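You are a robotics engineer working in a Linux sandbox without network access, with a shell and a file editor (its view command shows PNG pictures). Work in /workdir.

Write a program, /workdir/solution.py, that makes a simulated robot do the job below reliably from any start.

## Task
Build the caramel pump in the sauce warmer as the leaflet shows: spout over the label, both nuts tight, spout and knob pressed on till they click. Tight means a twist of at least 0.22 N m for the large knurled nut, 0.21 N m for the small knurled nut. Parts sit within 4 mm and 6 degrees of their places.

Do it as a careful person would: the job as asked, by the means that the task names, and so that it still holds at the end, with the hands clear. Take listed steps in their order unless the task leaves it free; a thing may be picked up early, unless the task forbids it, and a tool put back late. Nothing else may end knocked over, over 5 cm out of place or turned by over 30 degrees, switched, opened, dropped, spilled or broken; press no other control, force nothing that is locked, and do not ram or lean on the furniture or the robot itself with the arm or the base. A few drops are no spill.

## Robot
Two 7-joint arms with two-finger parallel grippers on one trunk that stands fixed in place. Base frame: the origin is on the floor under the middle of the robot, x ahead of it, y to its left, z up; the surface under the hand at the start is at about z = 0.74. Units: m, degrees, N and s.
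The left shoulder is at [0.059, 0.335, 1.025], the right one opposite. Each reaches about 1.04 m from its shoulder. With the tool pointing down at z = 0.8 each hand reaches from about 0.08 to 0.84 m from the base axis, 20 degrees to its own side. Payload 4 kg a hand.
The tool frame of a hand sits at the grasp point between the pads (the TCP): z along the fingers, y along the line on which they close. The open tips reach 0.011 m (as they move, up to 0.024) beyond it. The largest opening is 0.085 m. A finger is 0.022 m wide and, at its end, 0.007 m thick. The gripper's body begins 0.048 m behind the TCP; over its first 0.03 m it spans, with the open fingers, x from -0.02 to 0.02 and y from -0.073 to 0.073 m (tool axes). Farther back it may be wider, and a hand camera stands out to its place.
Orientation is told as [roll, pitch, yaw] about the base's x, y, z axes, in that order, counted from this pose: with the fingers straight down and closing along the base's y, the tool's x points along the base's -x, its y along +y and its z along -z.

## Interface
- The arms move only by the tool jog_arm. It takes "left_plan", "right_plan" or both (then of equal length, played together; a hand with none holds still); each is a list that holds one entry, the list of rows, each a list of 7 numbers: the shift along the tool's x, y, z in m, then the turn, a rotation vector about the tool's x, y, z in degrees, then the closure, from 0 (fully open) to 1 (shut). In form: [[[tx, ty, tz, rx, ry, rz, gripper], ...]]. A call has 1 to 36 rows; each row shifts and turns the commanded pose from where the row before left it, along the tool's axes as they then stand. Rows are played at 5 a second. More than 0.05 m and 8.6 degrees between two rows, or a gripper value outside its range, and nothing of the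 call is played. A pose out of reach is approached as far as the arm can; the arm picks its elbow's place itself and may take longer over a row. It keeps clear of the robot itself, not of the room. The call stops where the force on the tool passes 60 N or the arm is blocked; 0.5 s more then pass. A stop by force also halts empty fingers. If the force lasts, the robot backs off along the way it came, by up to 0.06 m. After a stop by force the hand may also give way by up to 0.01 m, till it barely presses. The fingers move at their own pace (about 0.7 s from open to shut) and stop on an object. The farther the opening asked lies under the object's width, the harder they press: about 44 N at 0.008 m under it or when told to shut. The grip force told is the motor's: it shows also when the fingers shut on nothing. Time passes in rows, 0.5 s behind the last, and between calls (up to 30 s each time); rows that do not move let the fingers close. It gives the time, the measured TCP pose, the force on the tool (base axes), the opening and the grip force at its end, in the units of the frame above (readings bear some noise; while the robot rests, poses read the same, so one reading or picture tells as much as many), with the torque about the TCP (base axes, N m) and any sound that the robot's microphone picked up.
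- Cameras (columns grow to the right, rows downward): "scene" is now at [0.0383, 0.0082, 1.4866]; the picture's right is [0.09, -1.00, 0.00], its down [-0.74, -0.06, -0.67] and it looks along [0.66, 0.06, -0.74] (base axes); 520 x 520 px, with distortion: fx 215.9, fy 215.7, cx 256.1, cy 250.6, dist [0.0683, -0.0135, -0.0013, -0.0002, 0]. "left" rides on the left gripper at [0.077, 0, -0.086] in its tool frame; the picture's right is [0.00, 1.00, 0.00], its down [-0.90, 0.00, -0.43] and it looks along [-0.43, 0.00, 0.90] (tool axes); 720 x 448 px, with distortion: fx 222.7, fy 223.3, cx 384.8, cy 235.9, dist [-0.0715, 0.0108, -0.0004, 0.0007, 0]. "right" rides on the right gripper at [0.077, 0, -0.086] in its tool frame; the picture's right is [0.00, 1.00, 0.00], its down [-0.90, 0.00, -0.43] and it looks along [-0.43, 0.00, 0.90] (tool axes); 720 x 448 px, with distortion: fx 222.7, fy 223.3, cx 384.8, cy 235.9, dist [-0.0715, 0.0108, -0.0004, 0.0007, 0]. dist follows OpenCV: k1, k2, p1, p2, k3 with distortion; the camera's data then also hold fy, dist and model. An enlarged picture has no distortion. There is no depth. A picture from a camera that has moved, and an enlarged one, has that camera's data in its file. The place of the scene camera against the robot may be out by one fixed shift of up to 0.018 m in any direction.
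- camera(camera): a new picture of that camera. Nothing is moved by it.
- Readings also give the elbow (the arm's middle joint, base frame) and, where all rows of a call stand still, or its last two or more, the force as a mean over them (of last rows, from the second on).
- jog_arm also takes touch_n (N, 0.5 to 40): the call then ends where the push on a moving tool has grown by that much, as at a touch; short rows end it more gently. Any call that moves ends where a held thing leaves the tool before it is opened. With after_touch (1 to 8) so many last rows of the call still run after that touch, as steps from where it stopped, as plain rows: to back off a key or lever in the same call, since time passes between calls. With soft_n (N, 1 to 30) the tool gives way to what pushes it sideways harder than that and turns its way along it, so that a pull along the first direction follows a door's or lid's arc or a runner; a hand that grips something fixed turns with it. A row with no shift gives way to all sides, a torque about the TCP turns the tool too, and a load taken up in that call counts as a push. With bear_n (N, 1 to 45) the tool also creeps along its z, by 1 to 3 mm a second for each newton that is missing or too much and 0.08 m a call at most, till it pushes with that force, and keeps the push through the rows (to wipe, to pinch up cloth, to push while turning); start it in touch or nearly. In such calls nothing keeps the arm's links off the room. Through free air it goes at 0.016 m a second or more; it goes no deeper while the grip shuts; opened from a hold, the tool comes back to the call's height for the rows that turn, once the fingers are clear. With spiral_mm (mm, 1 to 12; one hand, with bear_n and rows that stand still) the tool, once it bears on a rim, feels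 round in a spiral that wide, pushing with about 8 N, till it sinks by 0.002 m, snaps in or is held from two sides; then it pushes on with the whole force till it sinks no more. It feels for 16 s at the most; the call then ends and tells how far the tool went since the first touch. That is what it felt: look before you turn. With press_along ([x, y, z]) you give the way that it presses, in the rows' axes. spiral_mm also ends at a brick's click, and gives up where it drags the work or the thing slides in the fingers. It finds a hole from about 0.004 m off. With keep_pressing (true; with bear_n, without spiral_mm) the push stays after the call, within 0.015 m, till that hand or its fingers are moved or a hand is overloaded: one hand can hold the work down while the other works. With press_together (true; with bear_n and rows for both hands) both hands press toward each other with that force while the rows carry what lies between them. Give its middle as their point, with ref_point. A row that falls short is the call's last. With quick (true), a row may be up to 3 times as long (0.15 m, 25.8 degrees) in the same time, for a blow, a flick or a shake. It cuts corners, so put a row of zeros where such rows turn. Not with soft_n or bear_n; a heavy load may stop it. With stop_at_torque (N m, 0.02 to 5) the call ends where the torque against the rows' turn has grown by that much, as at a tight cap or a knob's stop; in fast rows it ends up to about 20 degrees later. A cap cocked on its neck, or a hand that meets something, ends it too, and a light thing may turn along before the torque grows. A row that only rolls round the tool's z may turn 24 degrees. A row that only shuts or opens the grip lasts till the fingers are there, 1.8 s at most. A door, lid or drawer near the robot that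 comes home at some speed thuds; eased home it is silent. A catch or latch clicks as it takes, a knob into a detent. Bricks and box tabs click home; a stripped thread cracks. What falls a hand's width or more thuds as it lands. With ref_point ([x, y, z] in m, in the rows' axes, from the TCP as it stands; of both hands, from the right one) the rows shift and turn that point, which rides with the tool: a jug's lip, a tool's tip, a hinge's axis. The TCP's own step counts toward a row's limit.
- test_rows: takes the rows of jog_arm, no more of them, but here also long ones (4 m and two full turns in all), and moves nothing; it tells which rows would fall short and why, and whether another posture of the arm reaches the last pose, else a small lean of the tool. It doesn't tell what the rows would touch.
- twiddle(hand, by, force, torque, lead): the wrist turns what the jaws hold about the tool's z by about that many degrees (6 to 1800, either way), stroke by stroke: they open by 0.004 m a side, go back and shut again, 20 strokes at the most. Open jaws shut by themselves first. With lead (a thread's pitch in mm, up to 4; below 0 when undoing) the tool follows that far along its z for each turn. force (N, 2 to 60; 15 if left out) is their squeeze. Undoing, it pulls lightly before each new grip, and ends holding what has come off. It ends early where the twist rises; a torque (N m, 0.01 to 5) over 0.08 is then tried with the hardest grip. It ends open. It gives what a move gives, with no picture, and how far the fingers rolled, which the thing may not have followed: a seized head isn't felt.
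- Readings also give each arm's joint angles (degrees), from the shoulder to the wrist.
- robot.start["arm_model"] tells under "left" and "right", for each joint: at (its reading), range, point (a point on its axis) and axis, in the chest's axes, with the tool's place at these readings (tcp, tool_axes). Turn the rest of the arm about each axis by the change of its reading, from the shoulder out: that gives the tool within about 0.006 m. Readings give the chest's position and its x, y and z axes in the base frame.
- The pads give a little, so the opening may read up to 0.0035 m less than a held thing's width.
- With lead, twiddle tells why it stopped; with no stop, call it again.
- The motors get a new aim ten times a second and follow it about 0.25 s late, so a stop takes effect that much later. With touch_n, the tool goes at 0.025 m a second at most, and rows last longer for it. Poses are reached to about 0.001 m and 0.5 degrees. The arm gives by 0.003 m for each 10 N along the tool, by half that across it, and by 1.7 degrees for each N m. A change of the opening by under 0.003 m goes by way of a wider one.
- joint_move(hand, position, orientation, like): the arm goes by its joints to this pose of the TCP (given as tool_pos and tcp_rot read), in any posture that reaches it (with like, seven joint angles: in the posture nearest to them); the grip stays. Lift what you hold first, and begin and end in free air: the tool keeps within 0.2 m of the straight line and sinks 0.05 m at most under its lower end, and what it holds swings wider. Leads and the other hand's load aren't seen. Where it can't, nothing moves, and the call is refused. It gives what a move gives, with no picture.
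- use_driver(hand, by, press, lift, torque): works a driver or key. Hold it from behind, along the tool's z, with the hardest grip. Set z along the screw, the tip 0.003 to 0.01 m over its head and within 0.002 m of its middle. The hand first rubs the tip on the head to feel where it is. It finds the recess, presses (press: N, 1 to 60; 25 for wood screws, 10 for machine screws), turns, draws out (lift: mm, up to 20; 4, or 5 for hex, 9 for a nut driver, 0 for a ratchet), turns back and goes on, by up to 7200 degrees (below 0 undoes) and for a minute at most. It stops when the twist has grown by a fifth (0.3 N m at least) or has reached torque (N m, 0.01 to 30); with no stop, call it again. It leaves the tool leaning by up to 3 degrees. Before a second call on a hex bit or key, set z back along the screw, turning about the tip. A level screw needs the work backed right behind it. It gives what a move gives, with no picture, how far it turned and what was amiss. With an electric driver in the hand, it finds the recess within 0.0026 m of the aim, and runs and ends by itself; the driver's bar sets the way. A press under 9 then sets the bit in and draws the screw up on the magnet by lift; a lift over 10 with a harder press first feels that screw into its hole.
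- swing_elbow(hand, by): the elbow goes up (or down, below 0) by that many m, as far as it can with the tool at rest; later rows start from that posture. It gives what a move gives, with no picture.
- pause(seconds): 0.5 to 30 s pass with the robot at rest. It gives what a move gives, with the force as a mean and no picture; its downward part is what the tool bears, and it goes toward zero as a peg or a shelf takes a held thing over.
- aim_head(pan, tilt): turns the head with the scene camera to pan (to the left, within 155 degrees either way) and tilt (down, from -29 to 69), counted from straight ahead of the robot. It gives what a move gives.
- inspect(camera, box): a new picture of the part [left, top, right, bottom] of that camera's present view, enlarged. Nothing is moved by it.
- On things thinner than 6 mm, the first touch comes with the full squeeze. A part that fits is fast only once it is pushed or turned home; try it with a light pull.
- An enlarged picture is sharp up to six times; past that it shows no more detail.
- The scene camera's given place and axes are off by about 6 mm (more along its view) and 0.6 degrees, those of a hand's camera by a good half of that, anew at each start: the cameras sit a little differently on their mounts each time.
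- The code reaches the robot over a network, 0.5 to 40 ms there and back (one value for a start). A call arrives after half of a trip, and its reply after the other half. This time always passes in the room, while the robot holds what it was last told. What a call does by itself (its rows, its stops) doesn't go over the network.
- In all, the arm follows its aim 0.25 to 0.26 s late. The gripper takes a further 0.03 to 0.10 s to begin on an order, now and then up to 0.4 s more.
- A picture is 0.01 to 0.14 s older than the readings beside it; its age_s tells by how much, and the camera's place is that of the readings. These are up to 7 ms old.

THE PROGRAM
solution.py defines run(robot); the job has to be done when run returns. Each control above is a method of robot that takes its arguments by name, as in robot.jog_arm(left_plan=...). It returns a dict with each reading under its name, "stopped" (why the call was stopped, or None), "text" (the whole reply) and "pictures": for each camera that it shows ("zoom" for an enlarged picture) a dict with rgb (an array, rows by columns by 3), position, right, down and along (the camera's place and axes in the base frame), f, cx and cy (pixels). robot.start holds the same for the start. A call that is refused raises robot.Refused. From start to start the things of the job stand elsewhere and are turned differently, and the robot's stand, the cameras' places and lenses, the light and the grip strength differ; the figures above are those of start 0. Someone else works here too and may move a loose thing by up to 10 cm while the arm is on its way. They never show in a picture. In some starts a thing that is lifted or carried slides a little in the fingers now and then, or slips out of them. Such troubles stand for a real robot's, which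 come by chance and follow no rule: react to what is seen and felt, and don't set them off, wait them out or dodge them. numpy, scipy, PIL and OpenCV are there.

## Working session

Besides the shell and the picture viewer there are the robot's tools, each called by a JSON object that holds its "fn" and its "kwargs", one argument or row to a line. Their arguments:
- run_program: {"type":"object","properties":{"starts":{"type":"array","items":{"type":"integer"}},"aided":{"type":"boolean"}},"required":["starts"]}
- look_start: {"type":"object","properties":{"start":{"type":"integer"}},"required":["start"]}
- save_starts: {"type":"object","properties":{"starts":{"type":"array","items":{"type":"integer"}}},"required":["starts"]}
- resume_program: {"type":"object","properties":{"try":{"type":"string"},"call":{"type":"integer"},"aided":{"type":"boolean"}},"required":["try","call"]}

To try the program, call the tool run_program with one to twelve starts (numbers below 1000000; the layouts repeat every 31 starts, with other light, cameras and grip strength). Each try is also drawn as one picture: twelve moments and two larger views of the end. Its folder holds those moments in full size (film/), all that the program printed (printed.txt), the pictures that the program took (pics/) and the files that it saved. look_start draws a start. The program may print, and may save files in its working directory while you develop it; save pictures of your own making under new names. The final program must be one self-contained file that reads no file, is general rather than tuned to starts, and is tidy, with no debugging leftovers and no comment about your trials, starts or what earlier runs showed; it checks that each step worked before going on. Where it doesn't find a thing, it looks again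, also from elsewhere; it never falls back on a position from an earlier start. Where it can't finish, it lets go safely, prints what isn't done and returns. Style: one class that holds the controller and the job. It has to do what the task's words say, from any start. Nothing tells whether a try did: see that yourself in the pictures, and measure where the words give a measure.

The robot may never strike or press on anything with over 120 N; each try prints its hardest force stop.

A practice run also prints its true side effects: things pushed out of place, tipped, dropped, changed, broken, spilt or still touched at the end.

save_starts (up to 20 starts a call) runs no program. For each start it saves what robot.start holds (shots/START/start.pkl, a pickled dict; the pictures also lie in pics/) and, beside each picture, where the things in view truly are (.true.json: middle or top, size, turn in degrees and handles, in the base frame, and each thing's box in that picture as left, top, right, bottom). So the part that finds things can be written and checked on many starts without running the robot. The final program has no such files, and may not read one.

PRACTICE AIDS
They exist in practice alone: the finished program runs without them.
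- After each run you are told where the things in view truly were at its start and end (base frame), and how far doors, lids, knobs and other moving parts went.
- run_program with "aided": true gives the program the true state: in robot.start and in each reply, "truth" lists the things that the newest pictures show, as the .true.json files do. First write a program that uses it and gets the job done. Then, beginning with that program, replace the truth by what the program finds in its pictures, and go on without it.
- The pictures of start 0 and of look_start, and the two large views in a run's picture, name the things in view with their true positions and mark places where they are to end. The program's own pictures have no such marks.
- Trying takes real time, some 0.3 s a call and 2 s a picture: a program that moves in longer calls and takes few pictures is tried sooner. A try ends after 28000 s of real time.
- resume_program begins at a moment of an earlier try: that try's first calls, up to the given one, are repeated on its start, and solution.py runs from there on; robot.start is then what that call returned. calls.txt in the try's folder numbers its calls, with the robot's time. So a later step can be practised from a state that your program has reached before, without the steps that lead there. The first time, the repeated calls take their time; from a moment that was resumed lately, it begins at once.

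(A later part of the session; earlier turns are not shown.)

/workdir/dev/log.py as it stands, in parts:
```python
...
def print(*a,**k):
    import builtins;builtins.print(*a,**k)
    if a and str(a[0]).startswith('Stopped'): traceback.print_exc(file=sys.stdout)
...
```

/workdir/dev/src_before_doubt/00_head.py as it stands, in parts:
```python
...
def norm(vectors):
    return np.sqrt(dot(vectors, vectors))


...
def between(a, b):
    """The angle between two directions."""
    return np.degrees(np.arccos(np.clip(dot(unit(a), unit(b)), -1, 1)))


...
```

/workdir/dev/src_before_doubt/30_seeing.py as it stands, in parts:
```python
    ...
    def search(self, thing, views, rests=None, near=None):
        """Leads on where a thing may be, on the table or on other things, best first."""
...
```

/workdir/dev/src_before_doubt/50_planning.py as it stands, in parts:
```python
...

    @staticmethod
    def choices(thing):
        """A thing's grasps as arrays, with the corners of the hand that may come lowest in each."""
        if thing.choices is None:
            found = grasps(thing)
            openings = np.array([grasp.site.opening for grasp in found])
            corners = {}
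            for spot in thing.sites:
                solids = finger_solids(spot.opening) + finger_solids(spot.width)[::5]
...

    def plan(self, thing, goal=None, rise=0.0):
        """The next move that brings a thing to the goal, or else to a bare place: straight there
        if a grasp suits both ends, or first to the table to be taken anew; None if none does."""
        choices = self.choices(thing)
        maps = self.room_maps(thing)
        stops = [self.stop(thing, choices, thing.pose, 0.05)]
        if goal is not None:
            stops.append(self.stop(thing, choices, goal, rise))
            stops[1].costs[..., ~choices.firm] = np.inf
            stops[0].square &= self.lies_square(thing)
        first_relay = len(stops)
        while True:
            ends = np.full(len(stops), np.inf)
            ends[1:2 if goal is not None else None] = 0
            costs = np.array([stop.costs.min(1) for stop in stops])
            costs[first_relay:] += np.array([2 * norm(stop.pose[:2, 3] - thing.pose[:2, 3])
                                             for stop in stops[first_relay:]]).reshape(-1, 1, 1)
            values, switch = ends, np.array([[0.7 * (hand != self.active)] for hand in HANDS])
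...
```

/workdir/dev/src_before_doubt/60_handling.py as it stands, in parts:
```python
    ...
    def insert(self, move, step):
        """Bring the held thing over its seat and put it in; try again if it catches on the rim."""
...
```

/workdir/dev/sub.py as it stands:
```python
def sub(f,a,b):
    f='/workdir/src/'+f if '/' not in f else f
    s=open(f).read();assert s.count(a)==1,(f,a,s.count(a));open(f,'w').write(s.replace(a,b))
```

```bash
cd /workdir; python - <<'E'
import sys; sys.path.insert(0,'dev')
from sub import sub
sub('50_planning.py','''            stops[1].costs[..., ~choices.firm] = np.inf
''','''            stops[1].costs += self.unsteadiness(thing, choices)
''')
sub('50_planning.py','''    def plan(self, thing, goal=None, rise=0.0):''','''    @staticmethod
    def unsteadiness(thing, choices):
        """The cost of putting a part in with each grasp: it takes a firm hold and, for the body,
        whose foot hangs far under the pads and has little play, an upright hand if possible."""
        slants = between(choices.poses[:, :3, 2], -Z) * (thing.name == 'body')
        return np.where(choices.firm, (slants / 6) ** 2, np.inf)

    def plan(self, thing, goal=None, rise=0.0):''')
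E
sed -n 1,200p dev/mock.py | cut -c1-200 | tail -45
```

```text
    def explain(s,*a): pass
    def maps(s,v): return [0]
    def share_seen(s,*a): return 1
    def install(s,step): s.step=step;super().install(step)
    def tighten(s,step):
        r=super().tighten(step)
        if not r: s.robot.note('tighten failed')
        return r
    def plan(s,t,goal=None,rise=0.):
        s.doing=t.name;t0=time.process_time()
        m=s.move=super().plan(t,goal,rise)
        if m is None: return None
        s.plan_t+=time.process_time()-t0
        a,b=t.pose@m.take,m.end@m.leave
        s.log.append(f"{t.name[0]+t.name[-3:]}:{m.hand[0]}{between(a[:3,2],-Z):.0f}>{between(b[:3,2],-Z):.0f}{'p' if m.grasp.site.hold=='pinch' else 'm' if m.grasp.site.hold!='firm' else ''}{'' if m.f
        if V: print(t.name,m.hand,t.pose[:3,3],m.end[:3,3],m.final,s.joints(m.hand,a)[0].round(),s.joints(m.hand,b)[0].round(),m.grasp.site.centre*1e3,m.grasp.cost)
        return m
    def shows_in_tube(s,*a): return True
    def drag(s,t):
        h,o,p=s.plan_drag(t);tool=p[0];way=(backed(p[-1],-.024)-backed(p[0],-.024))[:3,3];s.log.append('DRAG');s.travel(h,shifted(tool,.03*Z));s.truth[t.name]=t.pose=shifted(t.pose,way);t.misses=0
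    def let_go(s,m):
        t=s.held;s.truth[t.name]=s.pose(m.hand)@t.grip;super().let_go(m)
    def travel(s,h,goal):
        r=super().travel(h,goal)
        if not r: s.robot.note(f'no travel {s.doing} {sys._getframe(1).f_code.co_name}')
        return r
def layout(k):
    P=dict(LAY[k])
    for r in RUNS:
        if int(r.split('start')[-1])%31==k: P['warmer']=pickle.load(open(r+'/poses.pkl','rb'))['warmer']
    P['warmer'][0,3]=np.clip(P['warmer'][0,3],.61,.66)
    P.setdefault('leaflet',frame(P['warmer'][:3,3]+[.235,.27,0]))
    return P
args=[a for i,a in enumerate(sys.argv[1:]) if a[0]!='-' and sys.argv[i]!='-drop']
for k in map(int,args) if args else range(31):
    r=Rob();c=M(r);r.c=c;c.truth=layout(k);c.log=[];c.plan_t=0;c.lost=set();c.rng=np.random.default_rng(k+100*DROP)
    for n,t in c.things.items():
        if n not in c.truth: c.truth[n]=c.somewhere(t,np.array([.6,-.3]))
    t0=time.process_time()
    import io,contextlib;buf=io.StringIO()
    try:
        with contextlib.redirect_stdout(sys.stdout if V else buf): c.build()
    except Exception: traceback.print_exc()
    msg=[l for l in buf.getvalue().splitlines() if 'slipped' not in l and 'is built' not in l]
    print(k,' '.join(c.log),f'| {r.t:.0f}s {r.calls}c {r.pics}p plan{c.plan_t:.0f}s',msg or '',r.notes or '',flush=True)
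```

```bash
cd /workdir; export OMP_NUM_THREADS=1 OPENBLAS_NUM_THREADS=1; (timeout 560 python dev/mock.py $(seq 0 15) > /tmp/m1.txt 2>&1 &  timeout 560 python dev/mock.py $(seq 16 30) > /tmp/m2.txt 2>&1; wait); cat /tmp/m1.txt /tmp/m2.txt | awk '{s=$1; for(i=2;i<=NF;i++) if($i ~ /^body/) s=s" "$i; n=index($0,"plan"); print s, substr($0,n,120)}'
```

```text
0 body, plan0s ["Stopped: 'types.SimpleNamespace' object has no attribute 'of_pump'. Not done: well, body, small ball, large bal
1 body, plan0s ["Stopped: 'types.SimpleNamespace' object has no attribute 'of_pump'. Not done: well, body, small ball, large bal
2 body, plan0s ["Stopped: 'types.SimpleNamespace' object has no attribute 'of_pump'. Not done: well, body, small ball, large bal
3 body, plan0s ["Stopped: 'types.SimpleNamespace' object has no attribute 'of_pump'. Not done: well, body, small ball, large bal
4 body, plan0s ["Stopped: 'types.SimpleNamespace' object has no attribute 'of_pump'. Not done: well, body, small ball, large bal
5 body, plan0s ["Stopped: 'types.SimpleNamespace' object has no attribute 'of_pump'. Not done: well, body, small ball, large bal
6 body, plan0s ["Stopped: 'types.SimpleNamespace' object has no attribute 'of_pump'. Not done: well, body, small ball, large bal
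7 body, plan0s ["Stopped: 'types.SimpleNamespace' object has no attribute 'of_pump'. Not done: well, body, small ball, large bal
8 body, plan0s ["Stopped: 'types.SimpleNamespace' object has no attribute 'of_pump'. Not done: well, body, small ball, large bal
9 body, plan0s ["Stopped: 'types.SimpleNamespace' object has no attribute 'of_pump'. Not done: well, body, small ball, large bal
10 body, plan0s ["Stopped: 'types.SimpleNamespace' object has no attribute 'of_pump'. Not done: well, body, small ball, large bal
11 body, plan0s ["Stopped: 'types.SimpleNamespace' object has no attribute 'of_pump'. Not done: well, body, small ball, large bal
12 body, plan0s ["Stopped: 'types.SimpleNamespace' object has no attribute 'of_pump'. Not done: well, body, small ball, large bal
13 body, plan0s ["Stopped: 'types.SimpleNamespace' object has no attribute 'of_pump'. Not done: well, body, small ball, large bal
14 body, plan0s ["Stopped: 'types.SimpleNamespace' object has no attribute 'of_pump'. Not done: well, body, small ball, large bal
15 body, plan0s ["Stopped: 'types.SimpleNamespace' object has no attribute 'of_pump'. Not done: well, body, small ball, large bal
16 body, plan0s ["Stopped: 'types.SimpleNamespace' object has no attribute 'of_pump'. Not done: well, body, small ball, large bal
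17 body, plan0s ["Stopped: 'types.SimpleNamespace' object has no attribute 'of_pump'. Not done: well, body, small ball, large bal
18 body, plan0s ["Stopped: 'types.SimpleNamespace' object has no attribute 'of_pump'. Not done: well, body, small ball, large bal
19 body, plan0s ["Stopped: 'types.SimpleNamespace' object has no attribute 'of_pump'. Not done: well, body, small ball, large bal
20 body, plan0s ["Stopped: 'types.SimpleNamespace' object has no attribute 'of_pump'. Not done: well, body, small ball, large bal
21 body, plan0s ["Stopped: 'types.SimpleNamespace' object has no attribute 'of_pump'. Not done: well, body, small ball, large bal
22 body, plan0s ["Stopped: 'types.SimpleNamespace' object has no attribute 'of_pump'. Not done: well, body, small ball, large bal
23 body, plan0s ["Stopped: 'types.SimpleNamespace' object has no attribute 'of_pump'. Not done: well, body, small ball, large bal
24 body, plan0s ["Stopped: 'types.SimpleNamespace' object has no attribute 'of_pump'. Not done: well, body, small ball, large bal
25 body, plan0s ["Stopped: 'types.SimpleNamespace' object has no attribute 'of_pump'. Not done: well, body, small ball, large bal
26 body, plan0s ["Stopped: 'types.SimpleNamespace' object has no attribute 'of_pump'. Not done: well, body, small ball, large bal
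27 body, plan0s ["Stopped: 'types.SimpleNamespace' object has no attribute 'of_pump'. Not done: well, body, small ball, large bal
28 body, plan0s ["Stopped: 'types.SimpleNamespace' object has no attribute 'of_pump'. Not done: well, body, small ball, large bal
29 body, plan0s ["Stopped: 'types.SimpleNamespace' object has no attribute 'of_pump'. Not done: well, body, small ball, large bal
30 body, plan0s ["Stopped: 'types.SimpleNamespace' object has no attribute 'of_pump'. Not done: well, body, small ball, large bal
```

```bash
cd /workdir; grep -n "def snap\|def study\|def review\|def refit" dev/mock.py | cut -c1-250
```

```text
53:    def snap(s,h,points,margin=0): s.robot.pics+=1;return SimpleNamespace(hand=h)
70:    def review(s,step,h,put=True):
```

```bash
cd /workdir; sed -i 's/return SimpleNamespace(hand=h)/return SimpleNamespace(hand=h,of_pump=False)/' dev/mock.py; export OMP_NUM_THREADS=1 OPENBLAS_NUM_THREADS=1; (timeout 560 python dev/mock.py $(seq 0 15) > /tmp/m1.txt 2>&1 &  timeout 560 python dev/mock.py $(seq 16 30) > /tmp/m2.txt 2>&1; wait); cat /tmp/m1.txt /tmp/m2.txt | awk '{s=$1; for(i=2;i<=NF;i++) if($i ~ /^body:/) s=s" "$i; n=index($0,"plan"); print s, substr($0,n,70)}'
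```

```text
0 body:l0>0 plan25s  
1 body:r0>0 plan24s  
2 body:l15>15 plan23s  
3 body:l0>0 plan25s  
4 body:r0>0 plan26s  
5 body:l0>0* body:r15>15 plan26s  
6 body:l0>0 plan25s  
7 body:l15>15 plan22s  
8 body:l15>15 plan24s  
9 body:r15>15 plan24s  
10 body:r0>0 plan22s  
11 body:l0>0* body:r15>15 plan19s  
12 body:l0>0 plan23s  
13 body:l0>0 plan24s  
14 body:l0>0* body:r0>0 plan23s  
16 body:l15>15 plan26s  ['HIT warmer by hand, doing second collar']
17 body:l15>15 plan23s  ['HIT warmer by large nut']
18 body:l15>15 plan22s  
19 body:r15>15 plan22s  
20 body:l15>15* body:r15>15 plan24s  ['HIT warmer by plunger']
21 body:l0>0 plan26s  
22 body:r0>0 plan24s  
23 body:l15>15 plan21s  
24 body:l0>0 plan23s  
25 body:r0>0 plan22s  
26 body:l0>0 plan22s  
27 body:r0>0 plan21s  ['HIT warmer by well']
28 body:l0>0 plan21s  
29 body:l15>15 plan23s  
30 body:l15>15 plan22s  
```

```bash
cd /workdir; python - <<'E'
import glob,re,collections
R=[]
for f in sorted(glob.glob('runs/0[23]*/log.txt')):
    if int(f[5:8])<25: continue
    cur=None;well=''
    for l in open(f):
        if 'review well' in l: well=l[l.find('err'):].strip()
        m=re.search(r'plan (.+?) (left|right) (final|relay) .*tilt (\d+)>(\d+) pad \[(.*?)\]',l)
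        if m: cur=[m[1],m[2],int(m[5]),''];continue
        if cur and cur[0]=='body':
            if 'inhand' in l: cur[3]=l[l.find('inhand')+7:].strip()
            m=re.search(r'lower (.+?) (True|False) h-seat (\S+)',l)
            if m and len(cur[3])>3: R.append((cur[2],cur[1],f[5:-8],cur[3],m[2],well[:22],well[-7:]));cur=None
for r in sorted(R): print(*r)
E
```

```text
0 left 025_start0 err[-0.6 -0.2  5.1] tilt 0.1/0 yaw0.1 True err[ 0.5 -0.5 -0.1] ti  yaw0.0
0 left 025_start44 err[-0.5 -0.2 -0.3] tilt 0.3/1 yaw0.2 True err[-0.2 -0.1 -0.1] ti  yaw0.4
0 left 027_start74 err[ 0.1 -0.2  0.1] tilt 0.1/0 yaw-0.3 True err[ 0.   0.7 -0.1] ti  yaw0.8
0 left 027_start75 err[ 0.3  0.6 -0.3] tilt 0.1/0 yaw-0.4 True err[-0.3  0.2 -0.1] ti yaw-0.0
0 left 027_start77 err[-0.6 -0.1  0. ] tilt 0.1/0 yaw0.4 True err[-1.4  0.4 -0.1] ti  yaw0.6
0 left 028_start108 err[ 0.2 -0.6 -0.5] tilt 0.4/0 yaw-0.1 True err[ 0.1 -0.4 -0.1] ti  yaw0.2
0 left 028_start114 err[ 0.1  0.3 -0. ] tilt 0.3/1 yaw0.4 True err[-0.1 -0.2 -0.1] ti  yaw0.3
0 left 028_start117 err[-0.6 -0.8  0.3] tilt 0.1/0 yaw-0.2 True err[-0.4 -0.5 -0.2] ti  yaw0.0
0 left 028_start119 err[-0.1  0.4 -0.5] tilt 0.1/0 yaw0.2 True err[ 0.   0.4 -0.1] ti  yaw0.1
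0 right 025_start32 err[ 0.4 -0.2 -0.1] tilt 0.4/0 yaw0.2 True err[ 1.  -0.5 -0. ] ti  yaw0.2
0 right 025_start53 err[ 0.4 -0.2 -0.6] tilt 0.1/0 yaw0.1 True err[-0.6  0.8 -0.1] ti  yaw0.1
0 right 028_start118 err[0.3 0.3 0.2] tilt 0.1/0 yaw-0.5 True err[-0.   0.6  0. ] ti yaw-0.6
0 right 028_start120 err[ 0.2  1.1 -0.3] tilt 0.2/0 yaw0.2 True err[-0.3  0.7  0. ] ti  yaw0.3
15 left 025_start3 err[0.4 0.3 0.1] tilt 0.1/0 yaw-0.4 True err[-0.4 -0.  -0.1] ti  yaw0.0
15 left 025_start33 err[ 0.2 -1.   0.2] tilt 0.1/0 yaw0.0 True err[ 0.5  0.2 -0. ] ti yaw-0.1
15 left 025_start39 err[-0.1  0.2  0. ] tilt 0.4/1 yaw-0.4 True err[ 0.1  0.4 -0.1] ti yaw-0.3
15 left 025_start47 err[0.4 0.2 0. ] tilt 0.4/0 yaw-0.2 True err[ 0.5 -0.8 -0. ] ti  yaw0.3
15 left 025_start60 err[ 0.2 -0.3 -0.8] tilt 0.2/1 yaw-0.2 True err[ 0.1  0.2 -0.2] ti yaw-0.2
15 left 027_start4 err[-0.4  1.1 -0.1] tilt 0.1/1 yaw0.6 True err[-1.9 -0.6  0. ] ti  yaw0.4
15 left 027_start6 err[ 0.5  0.2 -0.1] tilt 0.1/0 yaw-0.2 True err[ 0.4 -0.8 -0.1] ti  yaw0.4
15 left 027_start7 err[-0.6  0.2 -0.6] tilt 0.2/0 yaw-0.3 True err[ 0.2  0.6 -0.2] ti  yaw0.0
15 left 028_start107 err[-0.1  0.3 -0.2] tilt 0.1/0 yaw-0.3 True err[ 0.4 -0.5 -0. ] ti yaw-0.0
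15 left 028_start110 err[ 0.4 -0.4 -0.3] tilt 0.3/0 yaw0.5 True err[-0.8 -0.2 -0. ] ti  yaw0.0
15 left 028_start111 err[ 0.2 -0.3 -0.3] tilt 0.1/0 yaw0.6 True err[ 0.9  0.6 -0.1] ti  yaw0.6
15 left 028_start116 err[ 0.  -0.7 -0.5] tilt 0.1/0 yaw0.4 True err[-0.5 -0.9 -0.1] ti  yaw0.1
15 right 025_start36 err[ 0.1 -1.3  0.4] tilt 0.2/0 yaw0.1 True err[-0.1 -0.3  0. ] ti yaw-0.0
15 right 027_start10 err[-0.5  0.5 -0.4] tilt 0.2/0 yaw0.0 True err[-0.4  0.7  0. ] ti yaw-0.1
15 right 027_start81 err[-0.2  0.4 -0.4] tilt 0.3/0 yaw0.6 True err[-0.4  0.7 -0.1] ti  yaw0.3
15 right 027_start9 err[-0.2 -0.3  0.5] tilt 0.1/0 yaw0.0 True err[-0.8  0.9  0. ] ti  yaw0.0
15 right 028_start112 err[ 0.1  0.6 -0.1] tilt 0.2/0 yaw-0.1 True err[-0.2  0.7 -0.1] ti yaw-0.1
30 left 027_start11 err[-0.1  1.1 -0.2] tilt 0.2/2 yaw-0.0 True err[0.6 0.6 0. ] tilt  yaw-0.1
30 right 025_start51 err[-0.3 -0.1 -0.5] tilt 0.4/0 yaw0.0 True err[-1.   0.5 -0.1] ti  yaw0.2
30 right 027_start82 err[-0.2  0.5  0.5] tilt 0.5/0 yaw-0.8 True err[-0.5 -0.  -0.2] ti  yaw0.4
30 right 028_start113 err[ 0.1  0.  -0.7] tilt 0.4/1 yaw0.3 True err[ 0.3  0.1 -0.1] ti  yaw0.6
```

```bash
cd /workdir; awk '/===== large nut/{p=1} p' runs/035_start271/log.txt | cut -c1-150 | head -48
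```

```text
528 1392s ===== large nut cpu 476
530 1397s study large nut True 0.89 v1 moved 0 err[-0.8 -0.   0.1] tilt 0.0/0
530 1397s plan large nut left final [686.8  -8.6 864. ] tilt 10>10 pad [0. 0. 9.] 2s
539 1410s pick large nut True gap 42.7 
542 1415s   ! jog_arm {} None thud  set_fingers
544 1418s FORCED DROP large nut [ 4.5 19.4  0. ] gap 0
The large nut slipped out of the fingers.
549 1424s REVIEW-FELL large nut False LODGED [32. 28. 29. 27.] err[ 386.8 -425.6  127. ] tilt 0.0/90 |body err[-0.3  1.2  0.4] tilt 0.1/0 yaw2.4 |plun
The large nut does not sit in its place.
556 1445s study large nut True 0.62 v1 moved 71 err[ 299.7 -801.9    1. ] tilt 91.7/90
556 1445s plan large nut left relay [ 610.  -380.   740.1] tilt 53>40 pad [0. 0. 9.] 3s
The large nut is no longer seen where it was.
561 1464s pick large nut False gap 51.2 
565 1477s study large nut True 0.60 v1 moved 1 err[ 299.8 -802.7    1. ] tilt 91.8/90
565 1477s plan large nut left relay [ 610.  -390.   740.1] tilt 53>40 pad [0. 0. 9.] 3s
The fingers did not close on the large nut.
583 1510s pick large nut False gap 50.6 
587 1523s study large nut True 0.66 v1 moved 7 err[ 294.4 -807.6    1. ] tilt 90.1/90
587 1523s plan large nut left relay [ 600.  -390.   740.1] tilt 42>50 pad [0. 0. 9.] 4s
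The large nut is no longer seen where it was.
592 1542s pick large nut False gap 50.6 
596 1555s study large nut True 0.63 v1 moved 1 err[ 294.  -808.3    1. ] tilt 91.7/90
596 1555s plan large nut left relay [ 600.  -390.   740.1] tilt 44>50 pad [0. 0. 9.] 4s
The fingers did not close on the large nut.
615 1587s pick large nut False gap 51.7 
619 1600s study large nut True 0.61 v1 moved 12 err[ 281.5 -808.3    1. ] tilt 88.7/90
619 1600s plan large nut left relay [ 590.  -390.   740.1] tilt 41>50 pad [0. 0. 9.] 3s
The large nut cannot be taken where it lies.
Stopped: no hand gets at the large nut. Not done: large nut, spout, first collar, second collar, knob.
Traceback (most recent call last):
  File "solution.py", line 2020, in build
    self.install(step)
    ~~~~~~~~~~~~^^^^^^
  File "solution.py", line 2125, in install
    super().install(step)
    ~~~~~~~~~~~~~~~^^^^^^
  File "solution.py", line 2003, in install
    put = self.bring(thing, step)
  File "solution.py", line 1854, in bring
    self.drag(thing)
    ~~~~~~~~~^^^^^^^
  File "solution.py", line 1774, in drag
    hand, opening, path = self.plan_drag(thing)
                          ~~~~~~~~~~~~~~^^^^^^^
  File "solution.py", line 2085, in plan_drag
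    h,o,p=super().plan_drag(t);tool=p[0];way=(p[-1]-p[0])[:3,3];s.say('drag',t.name,h,tool[:3,3]*1e3,f'tilt {between(tool[:3,2],-Z):.0f}',way*1e3);ret
          ~~~~~~~~~~~~~~~~~^^^
  File "solution.py", line 1676, in plan_drag
```

```bash
cd /workdir; python - <<'E'
import glob,re,collections,numpy as np
T=collections.defaultdict(list)
for f in sorted(glob.glob('runs/03*/log.txt')):
    for l in open(f):
        m=re.search(r'study (.+?) True (\S+) v\d moved \d+ err\[(.*?)\] tilt (\S+)/(\d+)',l)
        if m:
            e=np.linalg.norm(np.array(m[3].split(),float));t=float(m[4])
            T[m[1],'ghost' if e>25 else 'true-'+('up' if t<10 or t>170 else 'lying')].append(float(m[2]))
for k in sorted(T): print(k,len(T[k]),np.percentile(T[k],[0,10,50,90,100]).round(2))
E
```

```text
('body', 'ghost') 40 [0.23 0.26 0.3  0.35 0.4 ]
('body', 'true-lying') 18 [0.28 0.35 0.8  0.83 0.83]
('body', 'true-up') 118 [0.49 0.78 0.88 0.92 0.94]
('cover', 'ghost') 8 [0.23 0.23 0.26 0.3  0.3 ]
('cover', 'true-up') 74 [0.21 0.84 0.86 0.87 0.89]
('first collar', 'true-lying') 3 [0.68 0.71 0.85 0.85 0.85]
('first collar', 'true-up') 44 [0.87 0.9  0.93 0.94 0.95]
('knob', 'true-lying') 50 [0.46 0.49 0.57 0.76 0.8 ]
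('knob', 'true-up') 77 [0.53 0.75 0.89 0.9  0.93]
('large ball', 'ghost') 21 [0.24 0.32 0.35 0.45 0.51]
('large ball', 'true-up') 130 [0.43 0.57 0.69 0.75 0.86]
('large nut', 'ghost') 27 [0.21 0.29 0.38 0.62 0.71]
('large nut', 'true-lying') 26 [0.57 0.57 0.64 0.73 0.74]
('large nut', 'true-up') 114 [0.61 0.86 0.9  0.92 0.93]
('plunger', 'ghost') 25 [0.28 0.35 0.4  0.47 0.53]
('plunger', 'true-lying') 28 [0.54 0.55 0.65 0.69 0.7 ]
('plunger', 'true-up') 47 [0.68 0.77 0.91 0.93 0.94]
('second collar', 'true-lying') 2 [0.81 0.81 0.82 0.82 0.82]
('second collar', 'true-up') 43 [0.76 0.89 0.94 0.94 0.95]
('small ball', 'ghost') 2 [0.49 0.49 0.5  0.5  0.5 ]
('small ball', 'true-up') 114 [0.52 0.56 0.7  0.79 0.82]
('small nut', 'ghost') 40 [0.19 0.22 0.38 0.57 0.62]
('small nut', 'true-lying') 51 [0.41 0.59 0.64 0.71 0.74]
('small nut', 'true-up') 92 [0.59 0.74 0.8  0.84 0.87]
('spout', 'true-lying') 118 [0.48 0.51 0.57 0.62 0.64]
('spring', 'true-lying') 38 [0.39 0.41 0.47 0.53 0.55]
('spring', 'true-up') 59 [0.48 0.67 0.9  0.92 0.92]
('well', 'ghost') 16 [0.18 0.2  0.28 0.47 0.57]
('well', 'true-lying') 16 [0.76 0.84 0.91 0.95 0.96]
('well', 'true-up') 85 [0.63 0.77 0.9  0.95 0.97]
```

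```bash
cd /workdir; cat src/*.py > solution.py; awk 'length>100' solution.py; python -c "import solution; print('ok')"; rm -rf __pycache__; cp solution.py dev/final_038.py
```

```text
ok
```

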